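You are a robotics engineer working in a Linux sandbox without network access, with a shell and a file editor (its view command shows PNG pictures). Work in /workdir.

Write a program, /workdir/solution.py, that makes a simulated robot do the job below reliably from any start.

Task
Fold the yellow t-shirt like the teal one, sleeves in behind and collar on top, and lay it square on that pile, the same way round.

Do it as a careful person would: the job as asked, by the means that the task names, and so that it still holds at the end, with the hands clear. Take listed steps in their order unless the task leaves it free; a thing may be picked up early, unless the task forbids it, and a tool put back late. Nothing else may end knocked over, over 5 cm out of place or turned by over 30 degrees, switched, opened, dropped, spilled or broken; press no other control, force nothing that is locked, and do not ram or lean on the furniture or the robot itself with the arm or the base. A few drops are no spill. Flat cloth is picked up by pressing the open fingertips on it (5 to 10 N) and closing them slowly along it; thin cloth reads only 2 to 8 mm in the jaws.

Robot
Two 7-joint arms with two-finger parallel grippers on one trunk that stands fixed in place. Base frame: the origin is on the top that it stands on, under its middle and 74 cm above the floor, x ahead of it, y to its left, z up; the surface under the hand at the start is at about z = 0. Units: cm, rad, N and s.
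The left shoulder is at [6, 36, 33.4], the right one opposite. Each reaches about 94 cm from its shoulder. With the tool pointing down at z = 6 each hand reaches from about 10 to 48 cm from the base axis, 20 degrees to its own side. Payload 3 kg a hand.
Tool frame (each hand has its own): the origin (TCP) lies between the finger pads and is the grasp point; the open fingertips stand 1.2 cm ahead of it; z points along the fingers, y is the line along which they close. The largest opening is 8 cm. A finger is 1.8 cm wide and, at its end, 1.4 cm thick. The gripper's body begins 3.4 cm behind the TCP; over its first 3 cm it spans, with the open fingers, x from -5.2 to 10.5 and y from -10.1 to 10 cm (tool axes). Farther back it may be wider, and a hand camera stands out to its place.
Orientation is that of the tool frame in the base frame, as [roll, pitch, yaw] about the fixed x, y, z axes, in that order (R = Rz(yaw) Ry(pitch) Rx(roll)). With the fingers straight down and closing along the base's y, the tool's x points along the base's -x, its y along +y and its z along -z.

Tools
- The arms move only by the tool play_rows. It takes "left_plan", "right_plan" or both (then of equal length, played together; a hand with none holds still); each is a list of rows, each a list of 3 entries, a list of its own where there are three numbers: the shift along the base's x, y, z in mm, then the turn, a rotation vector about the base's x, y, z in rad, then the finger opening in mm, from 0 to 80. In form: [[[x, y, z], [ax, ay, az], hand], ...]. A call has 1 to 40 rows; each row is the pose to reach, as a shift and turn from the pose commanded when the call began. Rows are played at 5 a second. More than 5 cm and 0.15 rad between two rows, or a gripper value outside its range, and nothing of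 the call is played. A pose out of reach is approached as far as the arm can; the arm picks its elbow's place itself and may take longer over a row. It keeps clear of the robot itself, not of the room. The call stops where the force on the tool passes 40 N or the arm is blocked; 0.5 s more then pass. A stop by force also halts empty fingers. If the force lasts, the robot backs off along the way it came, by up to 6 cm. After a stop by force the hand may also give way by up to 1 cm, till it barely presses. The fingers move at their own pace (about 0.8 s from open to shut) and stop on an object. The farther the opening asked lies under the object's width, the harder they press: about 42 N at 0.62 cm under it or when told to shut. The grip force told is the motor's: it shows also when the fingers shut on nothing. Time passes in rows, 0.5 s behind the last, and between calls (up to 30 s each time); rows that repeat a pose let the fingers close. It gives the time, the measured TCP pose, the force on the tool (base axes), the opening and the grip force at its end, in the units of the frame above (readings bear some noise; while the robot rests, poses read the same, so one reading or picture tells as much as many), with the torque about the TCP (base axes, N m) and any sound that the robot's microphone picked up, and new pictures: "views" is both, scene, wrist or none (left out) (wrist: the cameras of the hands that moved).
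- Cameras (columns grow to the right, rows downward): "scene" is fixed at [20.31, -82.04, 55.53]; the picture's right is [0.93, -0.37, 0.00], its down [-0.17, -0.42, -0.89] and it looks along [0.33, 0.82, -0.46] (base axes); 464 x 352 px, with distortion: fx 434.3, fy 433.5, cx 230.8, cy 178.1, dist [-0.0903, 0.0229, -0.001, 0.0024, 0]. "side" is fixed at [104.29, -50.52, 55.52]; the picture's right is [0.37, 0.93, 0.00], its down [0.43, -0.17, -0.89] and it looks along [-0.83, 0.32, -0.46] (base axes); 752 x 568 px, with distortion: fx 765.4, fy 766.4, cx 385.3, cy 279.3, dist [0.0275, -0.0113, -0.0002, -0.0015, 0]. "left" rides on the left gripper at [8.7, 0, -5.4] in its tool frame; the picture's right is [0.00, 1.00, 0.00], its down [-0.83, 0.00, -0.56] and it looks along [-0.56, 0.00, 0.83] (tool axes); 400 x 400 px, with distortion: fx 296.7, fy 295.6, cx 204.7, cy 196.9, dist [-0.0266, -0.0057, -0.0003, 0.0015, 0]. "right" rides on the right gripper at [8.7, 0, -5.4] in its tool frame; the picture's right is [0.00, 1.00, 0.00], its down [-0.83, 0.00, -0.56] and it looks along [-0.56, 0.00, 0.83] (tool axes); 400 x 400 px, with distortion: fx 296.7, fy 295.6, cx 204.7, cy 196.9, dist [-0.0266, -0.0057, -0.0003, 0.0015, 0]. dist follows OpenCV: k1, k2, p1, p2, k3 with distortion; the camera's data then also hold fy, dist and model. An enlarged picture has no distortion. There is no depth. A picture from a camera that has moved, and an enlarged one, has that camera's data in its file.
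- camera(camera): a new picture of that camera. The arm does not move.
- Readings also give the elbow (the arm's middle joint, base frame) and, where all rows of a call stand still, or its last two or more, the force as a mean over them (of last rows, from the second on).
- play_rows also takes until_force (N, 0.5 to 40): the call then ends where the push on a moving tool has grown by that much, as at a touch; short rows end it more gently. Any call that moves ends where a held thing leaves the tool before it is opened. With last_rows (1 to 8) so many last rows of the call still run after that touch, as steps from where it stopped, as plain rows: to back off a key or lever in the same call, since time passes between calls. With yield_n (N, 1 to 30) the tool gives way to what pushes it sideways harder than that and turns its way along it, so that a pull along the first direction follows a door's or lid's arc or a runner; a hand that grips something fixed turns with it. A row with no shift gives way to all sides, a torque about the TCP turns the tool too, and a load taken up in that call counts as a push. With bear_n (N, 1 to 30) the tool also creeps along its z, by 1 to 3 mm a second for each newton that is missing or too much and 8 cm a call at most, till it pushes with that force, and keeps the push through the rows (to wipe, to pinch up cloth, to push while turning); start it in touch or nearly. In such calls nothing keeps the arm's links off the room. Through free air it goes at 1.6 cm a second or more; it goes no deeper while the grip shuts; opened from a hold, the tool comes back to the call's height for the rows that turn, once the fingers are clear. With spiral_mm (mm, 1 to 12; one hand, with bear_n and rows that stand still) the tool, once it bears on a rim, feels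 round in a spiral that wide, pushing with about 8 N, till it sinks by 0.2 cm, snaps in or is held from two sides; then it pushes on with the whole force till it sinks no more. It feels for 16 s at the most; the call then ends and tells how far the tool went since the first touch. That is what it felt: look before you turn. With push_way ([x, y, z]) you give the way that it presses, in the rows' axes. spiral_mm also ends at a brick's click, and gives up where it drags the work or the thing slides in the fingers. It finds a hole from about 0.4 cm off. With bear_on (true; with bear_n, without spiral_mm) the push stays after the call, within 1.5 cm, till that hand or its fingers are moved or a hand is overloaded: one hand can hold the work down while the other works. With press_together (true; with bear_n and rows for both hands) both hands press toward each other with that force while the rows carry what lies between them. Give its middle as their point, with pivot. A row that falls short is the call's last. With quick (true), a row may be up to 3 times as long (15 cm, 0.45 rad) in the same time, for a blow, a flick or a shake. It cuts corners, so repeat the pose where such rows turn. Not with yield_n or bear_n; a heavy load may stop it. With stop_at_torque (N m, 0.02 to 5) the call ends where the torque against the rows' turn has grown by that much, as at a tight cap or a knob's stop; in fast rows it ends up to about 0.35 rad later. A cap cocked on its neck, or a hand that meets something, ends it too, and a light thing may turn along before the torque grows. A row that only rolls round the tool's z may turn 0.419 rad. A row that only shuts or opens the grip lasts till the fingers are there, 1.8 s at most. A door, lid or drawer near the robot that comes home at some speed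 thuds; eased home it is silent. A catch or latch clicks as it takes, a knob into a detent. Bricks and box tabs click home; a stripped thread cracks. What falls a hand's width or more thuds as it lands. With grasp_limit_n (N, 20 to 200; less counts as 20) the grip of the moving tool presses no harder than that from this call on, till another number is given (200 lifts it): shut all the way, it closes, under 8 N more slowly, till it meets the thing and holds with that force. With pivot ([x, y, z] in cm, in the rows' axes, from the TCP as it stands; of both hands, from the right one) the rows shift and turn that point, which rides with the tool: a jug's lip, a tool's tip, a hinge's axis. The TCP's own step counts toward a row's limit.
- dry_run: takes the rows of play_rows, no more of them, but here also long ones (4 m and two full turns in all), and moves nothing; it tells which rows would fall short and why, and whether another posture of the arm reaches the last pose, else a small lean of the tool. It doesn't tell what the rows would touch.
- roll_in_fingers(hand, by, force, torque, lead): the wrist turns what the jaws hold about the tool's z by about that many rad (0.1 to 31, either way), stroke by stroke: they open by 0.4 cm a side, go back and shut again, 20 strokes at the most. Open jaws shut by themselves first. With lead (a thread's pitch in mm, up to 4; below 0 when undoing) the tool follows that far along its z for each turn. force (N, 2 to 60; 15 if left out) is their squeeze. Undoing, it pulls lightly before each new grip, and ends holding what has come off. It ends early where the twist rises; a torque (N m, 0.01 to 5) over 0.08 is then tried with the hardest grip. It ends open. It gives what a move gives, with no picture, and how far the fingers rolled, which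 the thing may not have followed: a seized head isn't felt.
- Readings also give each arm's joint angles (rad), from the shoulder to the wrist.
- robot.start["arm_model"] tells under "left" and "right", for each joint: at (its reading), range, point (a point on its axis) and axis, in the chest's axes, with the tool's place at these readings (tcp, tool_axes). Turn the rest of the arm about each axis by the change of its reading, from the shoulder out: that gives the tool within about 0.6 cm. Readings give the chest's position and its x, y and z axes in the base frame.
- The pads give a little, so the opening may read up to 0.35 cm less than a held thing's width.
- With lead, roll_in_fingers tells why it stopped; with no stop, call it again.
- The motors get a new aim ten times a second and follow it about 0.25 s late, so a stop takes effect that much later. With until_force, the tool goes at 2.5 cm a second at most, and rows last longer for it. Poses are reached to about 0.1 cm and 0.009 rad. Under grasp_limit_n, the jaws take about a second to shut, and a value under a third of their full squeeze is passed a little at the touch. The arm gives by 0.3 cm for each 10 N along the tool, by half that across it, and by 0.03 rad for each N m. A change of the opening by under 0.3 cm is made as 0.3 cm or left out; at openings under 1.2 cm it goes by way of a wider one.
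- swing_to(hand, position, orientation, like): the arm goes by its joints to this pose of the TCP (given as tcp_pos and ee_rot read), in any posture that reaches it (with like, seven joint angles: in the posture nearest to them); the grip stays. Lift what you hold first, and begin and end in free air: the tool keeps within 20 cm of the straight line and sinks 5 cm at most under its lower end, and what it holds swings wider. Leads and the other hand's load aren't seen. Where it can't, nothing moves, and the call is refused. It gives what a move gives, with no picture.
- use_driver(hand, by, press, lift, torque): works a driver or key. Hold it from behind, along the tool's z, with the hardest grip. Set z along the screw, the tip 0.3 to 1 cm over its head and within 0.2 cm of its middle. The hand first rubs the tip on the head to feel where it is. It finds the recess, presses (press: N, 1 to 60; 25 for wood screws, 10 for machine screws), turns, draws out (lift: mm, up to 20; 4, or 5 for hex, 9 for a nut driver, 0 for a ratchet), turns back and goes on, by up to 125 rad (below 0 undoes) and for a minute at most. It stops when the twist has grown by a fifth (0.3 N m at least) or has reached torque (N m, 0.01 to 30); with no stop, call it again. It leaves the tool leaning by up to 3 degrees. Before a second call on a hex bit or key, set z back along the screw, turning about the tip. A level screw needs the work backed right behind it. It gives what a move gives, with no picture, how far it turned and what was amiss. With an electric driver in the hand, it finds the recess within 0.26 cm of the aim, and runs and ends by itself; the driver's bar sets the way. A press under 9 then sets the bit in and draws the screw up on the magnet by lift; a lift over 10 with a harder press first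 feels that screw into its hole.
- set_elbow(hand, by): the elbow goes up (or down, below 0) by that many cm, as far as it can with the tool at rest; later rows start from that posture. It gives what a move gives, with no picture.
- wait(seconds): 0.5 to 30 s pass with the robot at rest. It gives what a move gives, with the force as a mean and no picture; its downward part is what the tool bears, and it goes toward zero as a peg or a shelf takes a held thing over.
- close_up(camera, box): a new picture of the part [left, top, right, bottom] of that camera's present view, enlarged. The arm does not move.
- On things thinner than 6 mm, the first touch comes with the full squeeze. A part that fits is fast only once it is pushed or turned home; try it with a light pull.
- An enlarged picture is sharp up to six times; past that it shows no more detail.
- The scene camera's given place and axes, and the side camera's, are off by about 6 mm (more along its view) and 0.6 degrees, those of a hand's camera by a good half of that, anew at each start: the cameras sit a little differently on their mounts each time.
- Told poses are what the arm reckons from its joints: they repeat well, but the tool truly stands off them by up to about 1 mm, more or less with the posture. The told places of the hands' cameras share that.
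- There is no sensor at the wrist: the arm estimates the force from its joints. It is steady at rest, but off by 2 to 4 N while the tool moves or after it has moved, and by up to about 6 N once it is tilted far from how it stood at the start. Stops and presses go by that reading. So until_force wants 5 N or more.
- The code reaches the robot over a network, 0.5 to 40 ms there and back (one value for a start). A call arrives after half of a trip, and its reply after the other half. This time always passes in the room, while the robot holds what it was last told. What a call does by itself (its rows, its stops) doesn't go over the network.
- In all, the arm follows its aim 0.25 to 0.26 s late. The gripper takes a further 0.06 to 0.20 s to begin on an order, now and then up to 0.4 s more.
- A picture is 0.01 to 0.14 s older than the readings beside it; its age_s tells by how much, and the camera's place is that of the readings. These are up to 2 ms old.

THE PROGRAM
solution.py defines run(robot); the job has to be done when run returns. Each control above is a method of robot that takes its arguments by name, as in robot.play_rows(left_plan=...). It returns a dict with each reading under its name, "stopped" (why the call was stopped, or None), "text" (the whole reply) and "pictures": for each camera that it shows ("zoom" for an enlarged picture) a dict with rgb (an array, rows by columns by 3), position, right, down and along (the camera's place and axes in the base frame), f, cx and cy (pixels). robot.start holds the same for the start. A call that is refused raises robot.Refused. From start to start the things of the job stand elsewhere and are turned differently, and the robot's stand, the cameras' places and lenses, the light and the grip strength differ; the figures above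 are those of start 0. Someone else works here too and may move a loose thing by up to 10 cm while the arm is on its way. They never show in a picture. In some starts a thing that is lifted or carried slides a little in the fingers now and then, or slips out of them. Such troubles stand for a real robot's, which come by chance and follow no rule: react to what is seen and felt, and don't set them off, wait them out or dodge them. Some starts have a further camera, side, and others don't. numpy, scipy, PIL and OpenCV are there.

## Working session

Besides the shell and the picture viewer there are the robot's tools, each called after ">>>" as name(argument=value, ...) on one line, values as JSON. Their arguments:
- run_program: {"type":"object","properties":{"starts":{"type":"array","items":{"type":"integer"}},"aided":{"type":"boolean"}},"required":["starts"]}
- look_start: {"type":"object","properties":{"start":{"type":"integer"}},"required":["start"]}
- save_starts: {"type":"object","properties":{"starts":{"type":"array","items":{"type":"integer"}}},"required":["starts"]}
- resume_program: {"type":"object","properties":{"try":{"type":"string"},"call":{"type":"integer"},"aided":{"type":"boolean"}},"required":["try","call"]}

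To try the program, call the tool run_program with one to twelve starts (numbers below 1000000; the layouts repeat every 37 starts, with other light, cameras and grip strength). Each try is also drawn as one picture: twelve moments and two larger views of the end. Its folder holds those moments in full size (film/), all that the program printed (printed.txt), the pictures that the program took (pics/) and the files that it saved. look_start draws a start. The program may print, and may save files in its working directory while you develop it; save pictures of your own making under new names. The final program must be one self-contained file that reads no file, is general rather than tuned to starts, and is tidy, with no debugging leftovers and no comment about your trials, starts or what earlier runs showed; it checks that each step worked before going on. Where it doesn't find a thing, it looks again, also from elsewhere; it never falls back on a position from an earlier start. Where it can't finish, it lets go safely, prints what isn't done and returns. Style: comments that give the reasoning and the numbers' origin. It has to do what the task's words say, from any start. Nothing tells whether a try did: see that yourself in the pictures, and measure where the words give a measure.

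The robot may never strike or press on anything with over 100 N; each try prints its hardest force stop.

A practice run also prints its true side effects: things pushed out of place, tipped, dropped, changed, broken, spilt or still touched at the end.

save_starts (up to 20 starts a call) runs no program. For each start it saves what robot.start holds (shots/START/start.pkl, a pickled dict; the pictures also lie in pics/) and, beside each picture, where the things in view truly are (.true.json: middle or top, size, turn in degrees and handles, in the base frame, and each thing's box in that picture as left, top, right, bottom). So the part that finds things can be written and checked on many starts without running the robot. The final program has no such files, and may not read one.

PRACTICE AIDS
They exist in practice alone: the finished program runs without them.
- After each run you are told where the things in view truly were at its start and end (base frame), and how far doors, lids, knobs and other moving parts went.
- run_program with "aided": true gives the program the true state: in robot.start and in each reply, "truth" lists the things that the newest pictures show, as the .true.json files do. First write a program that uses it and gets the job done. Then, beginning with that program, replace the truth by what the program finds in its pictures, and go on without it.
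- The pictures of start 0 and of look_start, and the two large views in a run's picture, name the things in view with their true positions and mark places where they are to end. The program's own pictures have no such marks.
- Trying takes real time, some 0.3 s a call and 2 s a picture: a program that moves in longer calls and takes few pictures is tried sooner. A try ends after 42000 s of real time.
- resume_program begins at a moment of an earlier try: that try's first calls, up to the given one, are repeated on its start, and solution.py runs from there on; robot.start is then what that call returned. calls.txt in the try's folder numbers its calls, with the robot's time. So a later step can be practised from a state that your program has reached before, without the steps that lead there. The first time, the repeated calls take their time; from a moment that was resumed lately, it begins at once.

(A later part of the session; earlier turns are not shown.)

View /workdir/tmp/a.png

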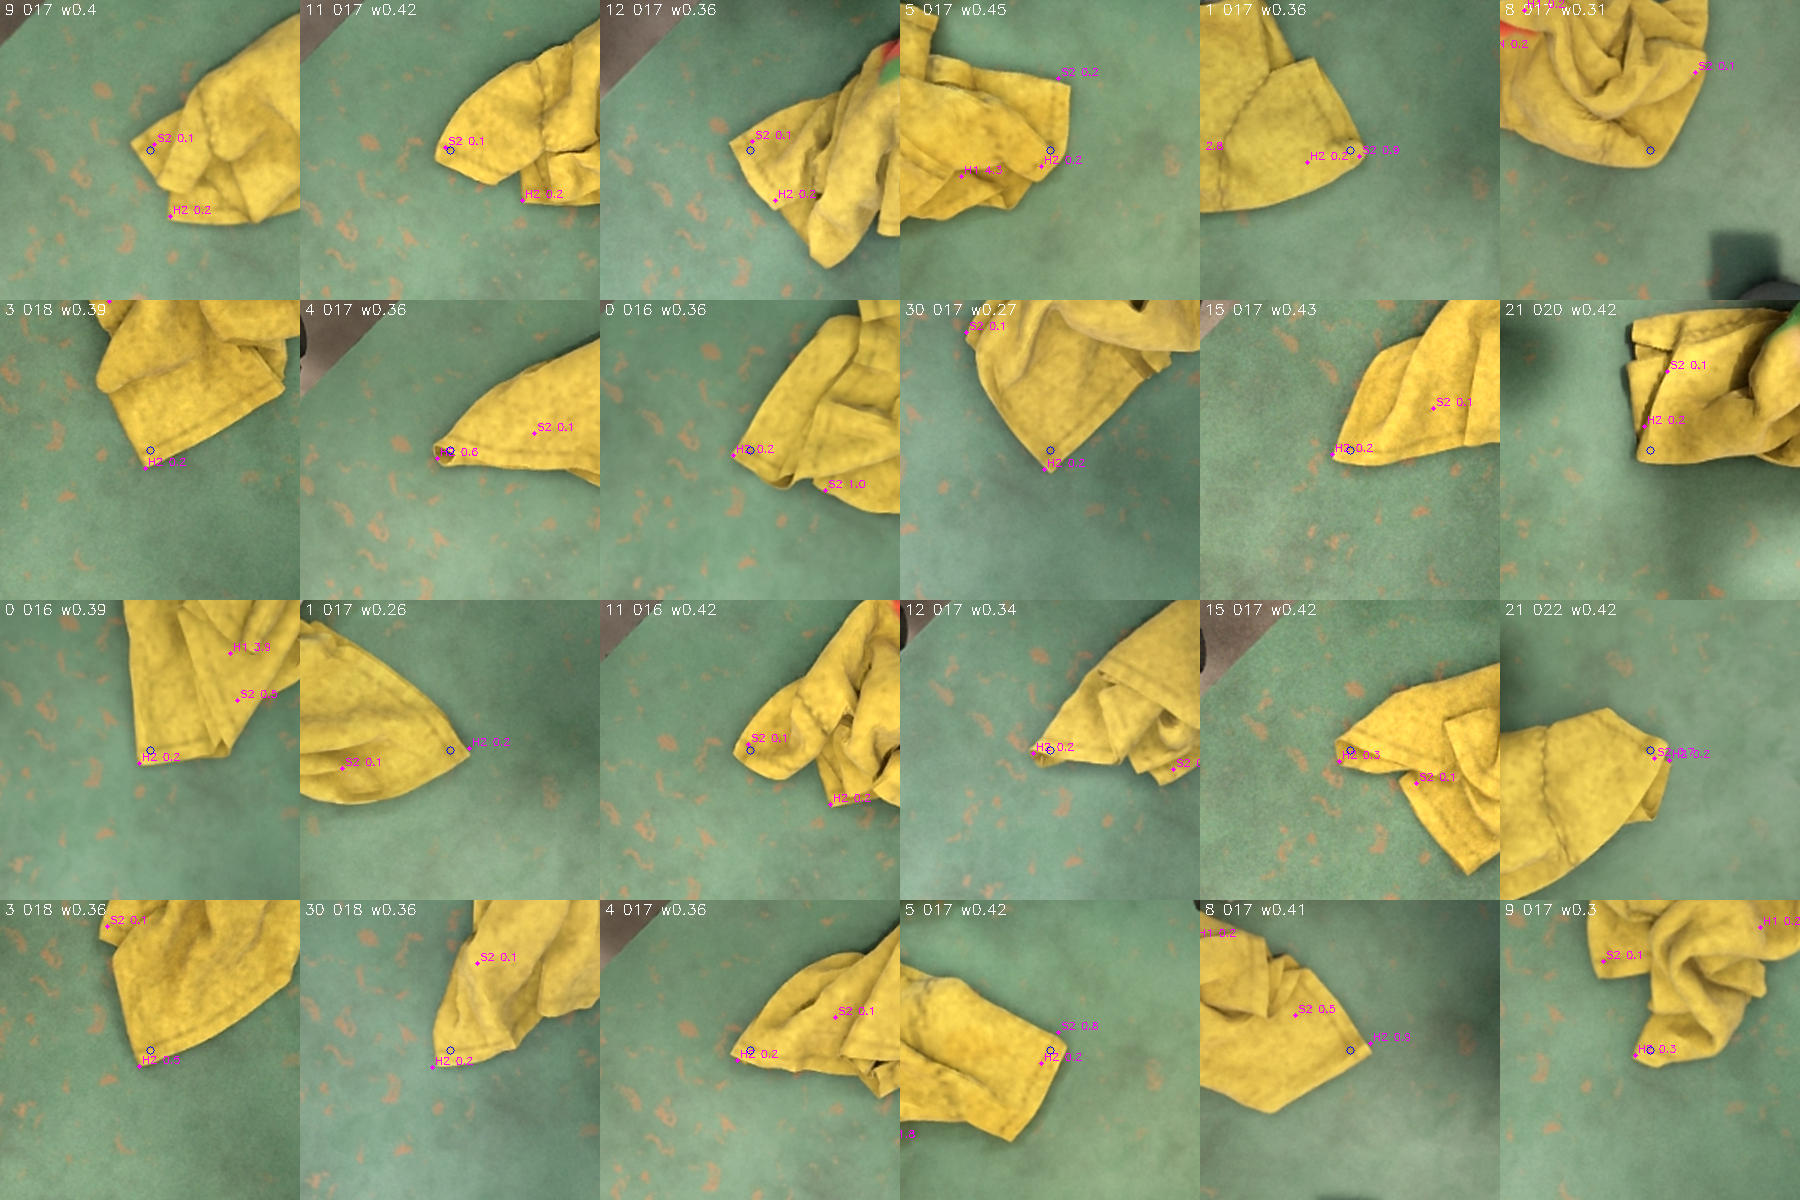

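```bash
cd /workdir && cat build.sh && wc -l dev/*.py
```

```text
#!/bin/sh
cd /workdir; cat dev/a_core.py dev/log.py dev/b_arms.py dev/c_plan.py dev/d_shirt.py dev/e_see.py dev/f_moves.py dev/g_job.py > solution.py
for f in "$@"; do cat dev/$f.py >> solution.py; done
   118 dev/a_core.py
    71 dev/air.py
   127 dev/b_arms.py
    46 dev/base0.py
   154 dev/c_plan.py
   175 dev/d_shirt.py
    26 dev/dry.py
   195 dev/e_see.py
   156 dev/f_moves.py
   315 dev/g_job.py
    27 dev/log.py
    62 dev/x2.py
    27 dev/x3.py
   209 dev/x4.py
   189 dev/x5.py
   334 dev/x6.py
    18 dev/x7.py
    40 dev/x7a.py
    43 dev/x8.py
    20 dev/x9.py
  2352 total
```

```bash
cd /workdir && cat dev/a_core.py dev/log.py dev/b_arms.py
```

```text
import collections
import itertools
import re

import cv2
import numpy as np
from scipy import ndimage, optimize
from scipy.spatial.transform import Rotation

HANDS = ('left', 'right')
OTHER = {'left': 'right', 'right': 'left'}
SIDE = {'left': 1, 'right': -1}
BASE = {'left': np.array([6.0, 36.0]), 'right': np.array([6.0, -36.0])}
CAMERA_AT = np.array([8.7, 0.0, -5.4])
CAMERA_SLANT = 0.594


def unit(angle):
    return np.stack([np.cos(angle), np.sin(angle)], -1)


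def bearing(v):
    return np.arctan2(v[..., 1], v[..., 0])


def wrap(angle):
    return (angle + np.pi) % (2 * np.pi) - np.pi


def length(v):
    return np.linalg.norm(v, axis=-1)


def direction(v):
    return v / (length(v)[..., None] + 1e-9)


def project(pic, points):
    d = points - np.asarray(pic['position'])
    depth = d @ np.asarray(pic['along'])
    ahead = depth > 1
    depth = np.where(ahead, depth, 1)
    x, y = d @ np.asarray(pic['right']) / depth, d @ np.asarray(pic['down']) / depth
    r2 = x * x + y * y
    k1, k2, p1, p2, k3 = pic.get('dist', np.zeros(5))
    radial = 1 + r2 * (k1 + r2 * (k2 + r2 * k3))
    u = pic['f'] * (x * radial + 2 * p1 * x * y + p2 * (r2 + 2 * x * x)) + pic['cx']
    v = pic.get('fy', pic['f']) * (y * radial + p1 * (r2 + 2 * y * y) + 2 * p2 * x * y) + pic['cy']
    good = ahead & (r2 < 1.5)
    return np.where(good, u, -99).astype(np.float32), np.where(good, v, -99).astype(np.float32)


def hsv(rgb):
    return cv2.split(cv2.cvtColor(cv2.GaussianBlur(rgb, (0, 0), 0.8).astype(np.float32) / 255, cv2.COLOR_RGB2HSV))


def is_yellow(rgb):
    h, s, v = hsv(rgb)
    return (h > 33) & (h < 66) & (s > 0.48) & (v > 0.08)


def is_teal(rgb):
    h, s, v = hsv(rgb)
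    return (h > 164) & (h < 200) & (s > 0.33) & (v > 0.12)


def is_table(rgb):
    h, s, v = hsv(rgb)
    return (h > 62) & (h < 152) & (s > 0.1) & (s < 0.5) & (v > 0.1)


class Grid:
    def __init__(self, centre, half, step):
        self.step = step
        self.origin = np.asarray(centre[:2], float) - half
        self.n = int(2 * half / step)
        self.xy = self.origin + step * np.moveaxis(np.indices((self.n, self.n)), 0, -1)

    def sample(self, pic, image, z, outside=0):
        u, v = project(pic, np.dstack([self.xy, np.full((self.n, self.n), z)]))
        return cv2.remap(image.astype(np.float32), u, v, cv2.INTER_LINEAR, borderValue=outside)

    def read(self, field, xy):
        index = np.moveaxis((xy - self.origin) / self.step, -1, 0)
        return ndimage.map_coordinates(field, index.reshape(2, -1), order=1, mode='nearest').reshape(xy.shape[:-1])


def largest(mask):
    labels, count = ndimage.label(mask)
    if not count:
        return mask
    return labels == 1 + np.argmax(np.bincount(labels.ravel())[1:])


def find_table(pics):
    grid = Grid((25, 0), 95, 1.0)
    score = np.zeros((grid.n, grid.n))
    for pic in pics:
        rgb = pic['rgb']
        top = is_table(rgb) | is_yellow(rgb) | is_teal(rgb)
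        h, s, v = hsv(rgb)
        vote = np.where(top, 1.0, np.where((s > 0.1) & (h < 45), -1.0, -0.3))
        score += grid.sample(pic, vote, 0.0)
    score = np.clip(score, -1, 1)
    seen = score != 0
    xy, score = grid.xy[seen], score[seen]
    best = (-np.inf,)
    for angle in np.radians(np.arange(0, 90)):
        ways = unit(angle + np.arange(4) * np.pi / 2)
        along = np.rint(xy @ ways.T).astype(int)
        edges = np.full(4, 30)
        for k in list(range(4)) * 3:
            inside = (np.delete(along, k, 1) <= np.delete(edges, k)).all(1)
            gain = np.cumsum(np.bincount(along[inside, k].clip(0), score[inside]))
            edges[k] = np.argmax(gain)
        if gain.max() > best[0]:
            best = (gain.max(), ways, edges.astype(float))
    return best[1], best[2]


import os, time, json
class Log:
    def __init__(s): s.f=open('log.txt','a'); s.t0=time.time(); s.n=0
    def __call__(s,*a): print(*[np.round(x,2).tolist() if isinstance(x,(np.ndarray,float,np.floating)) else x for x in a],file=s.f,flush=True)
    def call(s,arms,last,count,opt):
        l=arms.reading; s.n+=1
        o=[f"m{s.n} t={l['time_s']:.1f} real={time.time()-s.t0:.0f} rows={count}"]
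        for h,p in last.items():
            e=length(arms.now(h)[:3]-p[:3])
            o.append(f"{h[0]}:{np.round(arms.now(h)[:6],1).tolist()} F{l[h+'_force']} w{l[h+'_width']}"+(f' ERR{e:.1f}' if e>0.6 else '')+f" e{length(links(h,arms.now(h))[0][5]-l[h+'_elbow']):.0f} q{np.round(l.get(h+'_joint angles',[0]),1).tolist()}".replace(', ',','))
        s(*o,opt or '', l['stopped'] or '')
        for line in l['text'].split('\n'):
            if line and not any(line.startswith(k) for k in ('time_s','left_','right_','chest','left joints','right joints','stopped','stops so far')): s('     |',line[:300])
    def truth(s,rep,tag=''):
        s(tag,'PICS',sorted(f[:3] for f in os.listdir('pics'))[-1] if os.path.isdir('pics') else '')
        for t in rep.get('truth',[]):
            if 'yellow' in t['name']: s(tag,'TRUTH',t['own_corners'],'neck',t['neck'],'open',t['lies_open'],'top',t['top_z'],'corners',t['corners'])
            elif 'teal' in t['name']: s(tag,'TEAL',t['centre'],t.get('yaw'))
    def shot(s,arms,tag,*cameras):
        for c in cameras:
            try: rep=arms.robot.camera(camera=c)
            except arms.robot.Refused: pass
        s.truth(rep,tag)
LOG=Log()
START=int(os.getcwd().split('start')[-1].split('_')[0]) if 'start' in os.getcwd() else -1


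def pose(xy, z, yaw, lean=(0, 0), grip=0):
    return np.array([xy[0], xy[1], z, yaw, lean[0], lean[1], grip], float)


def changed(p, z=None, grip=None):
    p = np.array(p, float)
    p[2] = p[2] if z is None else z
    p[6] = p[6] if grip is None else grip
    return p


def attitude(p):
    tip = np.stack([p[..., 5], -p[..., 4], 0 * p[..., 4]], -1)
    return Rotation.from_rotvec(tip) * Rotation.from_euler('z', p[..., 3]) * Rotation.from_euler('y', np.pi)


def shifted(p, by):
    return p + np.pad(by, (0, 7 - len(by)))


def backed(p, by, grip=None):
    return changed(shifted(p, attitude(p).apply([0, 0, -by])), grip=grip)


def middle_yaw(hand, xy):
    return bearing(xy[..., :2] - BASE[hand]) - SIDE[hand] * 0.785


def camera_pose(at, target, yaw=None):
    d = np.append(target, 0) - at
    yaw = bearing(d) if yaw is None else yaw
    p = pose(at, at[2], yaw, direction(d[:2]) * np.arctan2(length(d[:2]), -d[2]) - CAMERA_SLANT * unit(yaw), 80)
    return shifted(p, -attitude(p).apply(CAMERA_AT))


class Arms:
    def __init__(self, robot):
        self.robot = robot
        self.reading = robot.start
        self.grip = {h: 10 * min(self.width(h), 8.0) for h in HANDS}

    def width(self, hand):
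        return self.reading[hand + '_width']

    def now(self, hand):
        place = np.array(self.reading[hand + '_tcp_pos'])
        turn = Rotation.from_euler('xyz', self.reading[hand + '_ee_rot'])
        z = turn.apply([0, 0, 1])
        lean = direction(z[:2]) * np.arctan2(length(z[:2]), -z[2])
        x = (Rotation.from_rotvec([-lean[1], lean[0], 0]) * turn).apply([-1, 0, 0])
        middle = middle_yaw(hand, place)
        return pose(place, place[2], middle + wrap(bearing(x) - middle), lean, self.grip[hand])

    def steps(self, stops):
        at = {h: self.now(h) for h in HANDS if any(h in stop for stop in stops)}
        steps, ends = [], []
        for stop in stops:
            goal = {h: stop.get(h, at[h]) for h in at}
            count = max(max(5 * length(goal[h][:3] - at[h][:3]) / stop.get('speed', 23), length(goal[h][3:6] - at[h][3:6]) / 0.13) for h in at)
            for t in np.linspace(0, 1, 1 + max(1, int(np.ceil(count - 1e-6))))[1:]:
                steps.append({h: changed(at[h] + t * (goal[h] - at[h]), grip=goal[h][6]) for h in at})
            at = goal
            ends.append(len(steps) - 1)
        return steps, ends

    def plans(self, steps):
        plans = {}
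        for hand in steps[0]:
            start, path = self.now(hand), np.array([step[hand] for step in steps])
            turns = (attitude(path) * attitude(start).inv()).as_rotvec()
            for before, turn in zip(turns, turns[1:]):
                other_way = turn - 2 * np.pi * direction(turn)
                if length(other_way - before) < length(turn - before):
                    turn[:] = other_way
            plans[hand + '_plan'] = [[(10 * (p - start)[:3]).tolist(), turn.tolist(), float(p[6])] for p, turn in zip(path, turns)]
        return plans

    def move(self, *stops, views='none', **options):
        steps, misses = self.steps(stops)[0], 0
        while steps:
            turned = [max(length(step[h][3:6] - steps[0][h][3:6]) for h in step) for step in steps[:40]]
            count = int(np.argmax(np.append(turned, 9) > 2.5))
            self.reading = self.robot.play_rows(**self.plans(steps[:count]), views=views if count == len(steps) else 'none', **options)
            short = re.search(r'as far as the arm can: row (\d+)', self.reading['text'])
            done = int(short[1]) if short else count
            last, steps = steps[done - 1], steps[done:]
            self.grip.update({h: p[6] for h, p in last.items()})
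            LOG.call(self, last, done, options)
            misses += bool(short)
            if self.reading['stopped'] or misses > 3 or short and max(length(self.now(h)[:3] - p[:3]) for h, p in last.items()) > 3:
                return False
            if short and steps:
                steps = self.steps(steps)[0]
        return True

    def first_miss(self, stops):
        steps, ends = self.steps(stops)
        keep = np.union1d(ends, np.linspace(0, len(steps) - 1, 40 - len(stops)).round().astype(int))
        try:
            text = self.robot.dry_run(**self.plans([steps[i] for i in keep]))['text']
        except self.robot.Refused as why:
            LOG('   refused', why)
            return list(steps[0]), len(stops) - 1
        misses = sorted((int(row), hand) for hand, row in re.findall(r'(left|right) hand would fall short: row (\d+)', text))
        if not misses:
            return None
        row, hand = misses[0]
        LOG('   dry', hand, 'stop', int(np.searchsorted(ends, keep[row - 1])), 'of', len(stops), steps[keep[row - 1]][hand][:6].round(1), re.findall(r'\(row \d+: ([^;]*; [^;]*)', text)[:1])
        return [hand], int(np.searchsorted(ends, keep[row - 1]))

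    def swing(self, hand, p):
        if length(p[:3] - self.now(hand)[:3]) < 0.5 and length(p[3:6] - self.now(hand)[3:6]) < 0.03:
            return True
        try:
            self.reading = self.robot.swing_to(hand=hand, position=p[:3].tolist(), orientation=attitude(p).as_euler('xyz').tolist(), like=posture(hand, p))
        except self.robot.Refused as why:
            LOG('   swing refused', hand, p[:6].round(1), why)
            return False
        LOG.call(self, {hand: p}, 'swing', '')
        return not self.reading['stopped']

    def picture(self, camera):
        reply = self.robot.camera(camera=camera)
        LOG.last = reply
        return reply['pictures'][camera]
```

```bash
cd /workdir && cat dev/c_plan.py dev/d_shirt.py
```

```text
RADII = np.array([9, 8, 8, 7, 6.5, 6.5, 6, 6, 7, 7, 6, 5, 4, 5.3, 4, 3, 2.5], np.float32)
BODY = np.array([(x, y, -3.4) for x in (-3.2, 3.2) for y in (-10, -5, 0, 5, 10)] + [(10.5, 0, -4)])
TWISTS = (0, -0.5, 0.5, -1.0, 1.0, -1.57, 1.57)
PINCH_LEANS = ((0, 0), (0.25, 0), (-0.15, 0), (-0.3, 0), (-0.55, 0), (-0.3, -0.12), (0, 0.12))
AIR_LEANS = ((0, 0), (0, 0.3), (0, 0.55), (0, -0.3), (0, -0.55), (-0.3, 0), (0.25, 0))
PARKED = {h: np.array([pose(BASE[h] + 32 * unit(SIDE[h] * out), 42, SIDE[h] * (out - 0.8), grip=80) for out in (0.3, 0.9, 1.4)]) for h in HANDS}
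PILE_HALF = np.array([11.45, 9.45])
PILE_TOP = 4.2


def tool_axes(p):
    return attitude(p.reshape(-1, 7)).as_matrix().reshape(*p.shape[:-1], 3, 3)


def links(hand, p):
    x, y, z = np.moveaxis(tool_axes(p), -1, 0)
    tcp, shoulder = p[..., :3], np.append(BASE[hand], 33.4)
    flange = tcp - 20.7 * z
    out = direction((flange - shoulder) * [1, 1, 0])
    wrist = flange - 8.8 * direction(out - z * (out * z).sum(-1, keepdims=True))
    span, way = length(wrist - shoulder)[..., None], direction(wrist - shoulder)
    along = (32.66 ** 2 - 39.28 ** 2 + span ** 2) / (2 * span)
    up = [0, 0, 1] * (way * out).sum(-1, keepdims=True) - out * way[..., 2:]
    elbow = shoulder + along * way + np.sqrt((32.66 ** 2 - along ** 2).clip(0)) * direction(up)
    spheres = ([shoulder * [1, 1, t] + 0 * tcp for t in (0.25, 0.6, 1)]
               + [shoulder + t * (elbow - shoulder) for t in (0.33, 0.67, 1)]
               + [elbow + t * (wrist - elbow) for t in (0.25, 0.5, 0.75, 1)]
               + [flange, flange + 8 * z] + [tcp - 7 * z + t * y for t in (-6.5, 0, 6.5)] + [tcp - 6 * z + 8 * x, tcp - z])
    return np.stack(spheres, -2).astype(np.float32), span[..., 0]


def posture(hand, p):
    shoulder, elbow, wrist = links(hand, p)[0][[2, 5, 9]]
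    out = bearing(wrist - shoulder)
    upper, fore = (np.arctan2(link[:2] @ unit(out), link[2]) for link in (elbow - shoulder, wrist - elbow))
    joints = [-SIDE[hand] * out, upper - 0.255, 0, fore - upper + 0.467, 0, np.pi - 0.212 - fore - p[4:6] @ unit(out), SIDE[hand] * (p[3] - out)]
    return [float(q) for q in joints]


def gaps(a, b, first=0):
    return (length(a[..., first:, None, :] - b[..., None, first:, :]) - RADII[first:, None] - RADII[first:]).min((-1, -2))


def worry(margin):
    return np.exp(-np.maximum(margin, -8) / 1.2)


class Room:
    def __init__(self, ways, edges, pile):
        self.ways, self.edges, self.pile = ways, edges, pile

    def inside_edge(self, xy):
        return (self.edges - xy @ self.ways.T).min(-1)

    def off_pile(self, xy):
        beyond = abs(self.pile.local(xy[..., :2])) - PILE_HALF[::-1]
        return length(beyond.clip(0)) + beyond.max(-1).clip(max=0)

    def off_robot(self, xy):
        return np.minimum.reduce([length(xy) - 5.5] + [length(xy - BASE[h]) - 9 for h in HANDS])

    def free(self, xy):
        return np.minimum.reduce([self.inside_edge(xy), self.off_pile(xy), self.off_robot(xy)])

    def footing(self, xy):
        return np.maximum(self.free(xy), -self.off_pile(xy) - 1)

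    def height(self, xy):
        return PILE_TOP * np.clip(0.75 - self.off_pile(xy) / 2, 0, 1)

    def spot(self, xy):
        return np.append(xy, 1.5 + PILE_TOP * (self.off_pile(xy) < 0))

    def over_pile(self, track):
        lift = PILE_TOP * np.clip(2.5 - self.off_pile(track) / 2, 0, 1) * (track[:, 2] < 12)
        return track + np.outer(lift, [0, 0, 1])

    def headroom(self, poses):
        body = poses[..., None, :3] + BODY @ np.swapaxes(tool_axes(poses), -1, -2)
        return np.minimum(body[..., 2] - 0.5, np.maximum(body[..., 2] - PILE_TOP, self.off_pile(body) - 0.5)).min(-1)

    def arm_cost(self, hand, poses):
        spheres, span = links(hand, poses)
        margins = [1.5 * (span - 22), 1.5 * (71.4 - span), 10 * (2.86 - abs(poses[..., 3] - middle_yaw(hand, poses))),
                   (length(spheres[..., :2]) - RADII).min(-1) - 1.5,
                   (length(spheres[..., 10:, None, :] - spheres[..., None, :3, :]) - RADII[10:, None] - RADII[:3]).min((-1, -2)) + 0.5,
                   3 * self.headroom(poses)]
        return spheres, worry(np.array(margins)).sum(0)


def choices(hand, track, twists, first_leans, leans):
    yaw = np.unwrap(track[:, 3])[:, None] + twists
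    yaw -= 2 * np.pi * np.rint((yaw - middle_yaw(hand, track)[:, None]).mean(0) / (2 * np.pi))
    leans = np.array([first_leans] + [leans] * (len(track) - 1))[:, None]
    poses = np.zeros((*yaw.shape, leans.shape[2], 7))
    poses[..., :3], poses[..., 3] = track[:, None, None, :3], yaw[..., None]
    poses[..., 4:6] = unit(poses[..., 3]) * leans[..., :1] + direction(poses[..., :2] - BASE[hand]) * leans[..., 1:]
    poses[..., :2] -= 1.2 * poses[..., 4:6]
    return poses


class Plan:
    def __init__(self, room, tracks, pinching=HANDS, cost=0.0, note=None, twists=TWISTS[:5], twist_cost=0.15, leans=None):
        self.moving, self.pinching, self.extra, self.note = list(tracks), list(pinching), cost, note
        self.poses, self.costs, spheres = {}, {}, {}
        for h in HANDS:
            if h in tracks:
                air = leans or AIR_LEANS
                self.poses[h] = choices(h, np.asarray(tracks[h], float), twists, leans or (PINCH_LEANS if h in pinching else air), air)
                liking = twist_cost * np.abs(twists)[:, None] + 0.2 * length(self.poses[h][..., 4:6])
            else:
                self.poses[h], liking = PARKED[h][None, :, None], 0.02 * np.arange(3)[:, None]
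            spheres[h], cost = room.arm_cost(h, self.poses[h])
            if h in tracks and h in pinching:
                above = self.poses[h][0].copy()
                above[..., :3] -= 12 * tool_axes(above)[..., 2]
                cost[0] = np.maximum(cost[0], room.arm_cost(h, above)[1]) + 0.8 * length(above[..., 4:6])
            self.costs[h] = cost + liking
        a, b = (spheres[h].reshape(len(spheres[h]), -1, 3) for h in HANDS)
        apart = np.sqrt(abs((a * a).sum(-1)[:, :, None] + (b * b).sum(-1)[:, None] - 2 * a @ b.transpose(0, 2, 1)))
        apart = apart.reshape(-1, *spheres['left'].shape[1:4], *spheres['right'].shape[1:4])
        self.meeting = worry(((apart - RADII[:, None, None, None]).min(3) - RADII).min(-1))
        self.choose()

    def choose(self):
        total = self.meeting + self.costs['left'][..., None, None] + self.costs['right'][:, None, None]
        each = total.min((2, 4))
        overall = (each.mean(0) + each.max(0)) / 2
        twists = np.unravel_index(overall.argmin(), overall.shape)
        self.cost, self.stops = self.extra + overall.min(), []
        for k, table in enumerate(total[:, twists[0], :, twists[1]]):
            leans = np.unravel_index(table.argmin(), table.shape)
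            self.stops.append({h: self.poses[h][k % len(self.poses[h]), twist, lean] for h, twist, lean in zip(HANDS, twists, leans)})

    def shun(self, hand, poses):
        for p, weight in zip(poses, (0.8, 0.25)):
            d = self.poses[hand] - p
            self.costs[hand] += weight * np.exp(-(length(d[..., :3]) / 3.5) ** 2 - (d[..., 3] / 0.5) ** 2 - (length(d[..., 4:6]) / 0.2) ** 2)
        self.choose()


def reach_cost(points):
    cost = 0
    for hand in HANDS:
        xy, z, other = points[hand][..., :2], points[hand][..., 2], points[OTHER[hand]][..., :2]
        radius, way = length(xy - BASE[hand]), direction(xy - BASE[hand])
        farthest = 11 + np.sqrt(72 ** 2 - (z - 12.7) ** 2)
        cost = cost + worry(radius - 20) + worry(farthest - radius) + worry(length(xy) - 14) + worry(length(xy - BASE[OTHER[hand]]) - 19)
        for thing, gap in ((other, 8), (np.zeros(2), 8)):
            aside = -SIDE[hand] * (way[..., 0] * (thing - xy)[..., 1] - way[..., 1] * (thing - xy)[..., 0])
            cost = cost + worry(np.where(((thing - xy) * way).sum(-1) < 0, aside, length(thing - xy)) / 2 - gap / 2).clip(max=8)
    return cost


FOLD = 9.1
GRIP_LINE = FOLD + 1.8
HALF_OUTLINE = np.array([(0, -1.3), (3, -1.1), (4.3, -0.7), (5.15, -0.15), (6.3, -1), (13.8, -4), (19.5, -7.2), (25.1, -11.4),
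                         (19.9, -19.1), (16.3, -18), (16.3, -43), (0, -43)])
SHOULDER = np.array([GRIP_LINE, -4.2])
CUFF = np.array([23.2, -11.7])
HEM_CORNER = np.array([15.0, -41.7])
HEM_FOLD = np.array([GRIP_LINE, -41.6])


class Frame:
    def __init__(self, origin, angle, sign=1):
        self.origin, self.angle, self.sign = np.asarray(origin, float), angle, sign
        self.axes = np.array([sign * unit(angle - np.pi / 2), unit(angle)])

    def __call__(self, points):
        points = np.array(points, float)
        points[..., :2] = self.origin + points[..., :2] @ self.axes
        return points

    def local(self, xy):
        return (xy - self.origin) @ self.axes.T


def patch(xs, ys):
    return np.array([(x, y) for x in xs for y in ys], float)


def mirrored(half):
    return np.vstack([half, half[::-1] * [-1, 1]])


def along_edges(polygon, step=0.5):
    walked = np.r_[0, np.cumsum(length(np.diff(polygon, axis=0)))]
    return np.stack([np.interp(np.linspace(0, walked[-1], int(walked[-1] / step) + 2), walked, c) for c in polygon.T], -1)


def pair(hand, a, b):
    return dict(zip((hand, OTHER[hand]), np.broadcast_arrays(np.asarray(a, float), np.asarray(b, float))))


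def either_way(a, b):
    return [(0, pair(hand, a, b)) for hand in HANDS]


def on_table(points):
    return np.c_[points, [1.5] * len(points)][:, None]


def placed(frame, tracks):
    return {h: frame(track) for h, track in tracks.items()}


def facing(tracks):
    return {h: np.c_[tracks[h], bearing(tracks[OTHER[h]] - tracks[h])] for h in HANDS}


def swept(tracks):
    ends = along_edges(np.hstack([track[:, :2] for track in tracks.values()]), 7)
    return np.linspace(ends[:, :2], ends[:, 2:], 7).reshape(-1, 2)


def trail(end, way, hang, drag):
    rows = np.array([(hang + drag, hang + 5), ((hang + drag) / 2 - 1.5, hang / 2 + 1), (5, 6.5), (0, 2.7)])
    return np.c_[end - rows[:, :1] * way, rows[:, 1]]


def side_tracks(drag, points=(SHOULDER, HEM_FOLD)):
    tracks = []
    for x, y in points:
        flap = max(x - GRIP_LINE, 0)
        tracks.append(np.vstack([trail((x, y), (1, 0), 35, drag)[:-1],
                                 (x - 0.3 * flap, y, 2.9 + 0.3 * flap), (x - flap, y, 2.8 + 0.62 * flap), (x - 2 * flap, y, 2.7)]))
    if all(x <= GRIP_LINE + 0.01 for x, _ in points):
        tracks = [np.delete(track, [3, 4], 0) for track in tracks]
    return tracks


def end_tracks(kind, half, drag):
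    y, way, hang = dict(shoulders=(-4.6, 1, 39), hem=(HEM_CORNER[1], -1, 42))[kind]
    return [trail((x, y), (0, way), hang, drag) for x in (half, -half)]


def arc(start, end, z, end_z):
    start, end = np.asarray(start, float), np.asarray(end, float)
    radius = max(length(end - start) / 2, 2)
    return np.array([(*(start + t * (end - start)), z + t * (end_z - z) + up * radius)
                     for t, up in ((0, 0), (0.17, 0.55), (0.5, 0.85), (0.83, 0.52), (1, 0))])


def pile_hand(room):
    return min(HANDS, key=lambda h: length(room.pile.origin - BASE[h]))


def corner_hand(room):
    return 'right' if room.pile.axes[0, 1] > 0 else 'left'


def landing(room, half, grip, hang, short):
    tracks = [room.pile(trail((x, grip + short), (0, -1), hang, LAND_DRAG)) for x in (-half, half)]
    touch = room.height(room.pile([0, grip + short + hang]))
    return pair(corner_hand(room), *(track + np.outer([touch, (touch + PILE_TOP) / 2, PILE_TOP, PILE_TOP], [0, 0, 1]) for track in tracks))


LAND_DRAG = 4
Lay = collections.namedtuple('Lay', 'tracks bare pinches loose later cost drag sign', defaults=((), 0, 0, 1))
Site = collections.namedtuple('Site', 'total cost frame lay')


def cone_lays(hand):
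    held = (0, 37, 22)
    tracks = pair(hand, [(0, 4, 51), held, held], [(0, -12, 75), (0, -3, 1.5), (0, 6, 1.5)])
    return [Lay(tracks, patch((-3, 3), (-3, 7)), np.array([(0.0, 2)]), patch((-6, 6), (15, 30)))]


def wide_lays(hand):
    for drag, short, sign in itertools.product((4, 9, 14), (0, 8), (1, -1)):
        rows = np.array([(0, short - 32 - drag, 37), (0, short - 15 - drag / 2, 18), (0, min(short - 4, -1), 6 + max(short - 3, 0)), (0, 0, 2.6)])
        shoulders = np.array([(20.4, short - 12.9), (1.6, short - 27.8)])
        top = np.array([(17, -21), (10, -27), (-13, -30), (-14, -21), (-8, -12), (8, -12)]) + [0, short]
        yield Lay(pair(hand, rows + [23, 0, 0], rows - [23, 0, 0]), np.array([(-23.0, 0), (-17, -6), (17, -6)]), shoulders, top,
                  [either_way(*on_table(shoulders))], 0.06 * (14 - drag) + 0.07 * short, drag, sign)


def side_lays(hand, room):
    far = np.array([CUFF, HEM_CORNER, SHOULDER]) * [-1, 1]
    flap = pair(hand, *(arc(p, (-2 * FOLD - p[0], p[1]), 1.5, 3)[::2] for p in far[:2]))
    half = either_way(*(arc((x, -41.9), (x, -6), 1.5, 4)[[0, 2, 3, 4]] for x in (8.3, -8.3)))
    for drag, sign in itertools.product((4, 9, 14), (1, -1)):
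        corners = pair(corner_hand(room), *on_table([(sign * 8.5, -21), (-sign * 8.5, -21)]))
        yield Lay(pair(hand, *side_tracks(drag)), patch((-FOLD, 0, FOLD), np.linspace(-43, 0, 9)), far, patch([-16.3], np.linspace(-43, -5, 6)),
                  [[(0, flap)], half, [(0, corners)]], 0.06 * (14 - drag), drag, sign)


def end_lays(hand, kind, side_sites):
    grips = [SHOULDER, HEM_FOLD]
    least = min(site.total for site in side_sites.values())
    later = [[(site.total - least, pair(h, *on_table(grips) * [-sign, 1, 1])) for (h, sign), site in side_sites.items()]]
    if kind == 'shoulders':
        later.append(either_way(*on_table([HEM_CORNER, HEM_CORNER * [-1, 1]])))
    for drag in (3, 7, 11):
        yield Lay(pair(hand, *end_tracks(kind, 12 if kind == 'shoulders' else 15, drag)), patch((-8, 0, 8), np.linspace(-38, -8, 6)),
                  mirrored(np.array(grips)), mirrored(np.array([(16.3, -43), (16.3, -30), (18, -18), (18, -6), (5, 0)])), later, 0.08 * (11 - drag), drag)


def find_sites(room, lays, count):
    spots = patch(np.arange(8, 66, 2.0), np.arange(-44, 45, 2.0))
    spots = spots[room.free(spots) > 1]
    found = []
    for lay, angle in itertools.product(lays, np.radians(np.arange(0, 360, 10))):
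        turned = Frame((0, 0), angle, lay.sign)
        if direction(turned(lay.tracks['left'][-1] - lay.tracks['right'][-1])[:2])[1] < -0.45:
            continue
        origins = spots - turned(lay.bare.mean(0))
        cost = lay.cost + worry(room.free(origins[:, None] + turned(lay.bare)).min(1) - 0.5)
        origins, cost = np.c_[origins, 0 * cost][cost < 5, None], cost[cost < 5]
        if not len(cost):
            continue
        at = lambda points: origins[..., :2] + turned(points)
        cost += (worry(room.footing(at(lay.pinches)) - 1.5).clip(max=3) + 0.6 * (room.off_pile(at(lay.pinches)) < 0)).sum(1)
        cost += 1.5 * (1 - np.clip(room.free(at(lay.loose)) / 4 + 0.5, 0, 1)).mean(1)
        cost += worry(room.off_robot(at(swept(lay.tracks))).min(1) - 1)
        ends = at([track[-1, :2] for track in lay.tracks.values()])
        cost += worry(room.inside_edge(ends).min(1) / 2 + 2) + worry(room.off_pile(ends).min(1) - 3).clip(max=1.5)
        reach = lambda tracks: reach_cost({h: origins + turned(track) for h, track in tracks.items()}).max(1) / 2
        total = cost + reach(lay.tracks) + sum(np.min([extra + reach(tracks) for extra, tracks in step], 0) for step in lay.later)
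        found += [Site(total[i], cost[i], Frame(origins[i, 0, :2], angle, lay.sign), lay) for i in np.argsort(total)[:5:2]]
    rated = []
    for _, cost, frame, lay in sorted(found, key=lambda site: site.total)[:count]:
        arms = lambda tracks, pinching=HANDS: Plan(room, facing(placed(frame, tracks)), pinching, twists=TWISTS[:3]).cost
        cost += sum(min(extra + arms(tracks) for extra, tracks in step) for step in lay.later)
        rated.append(Site(cost + arms(lay.tracks, ()), cost, frame, lay))
    return sorted(rated, key=lambda site: site.total)
```

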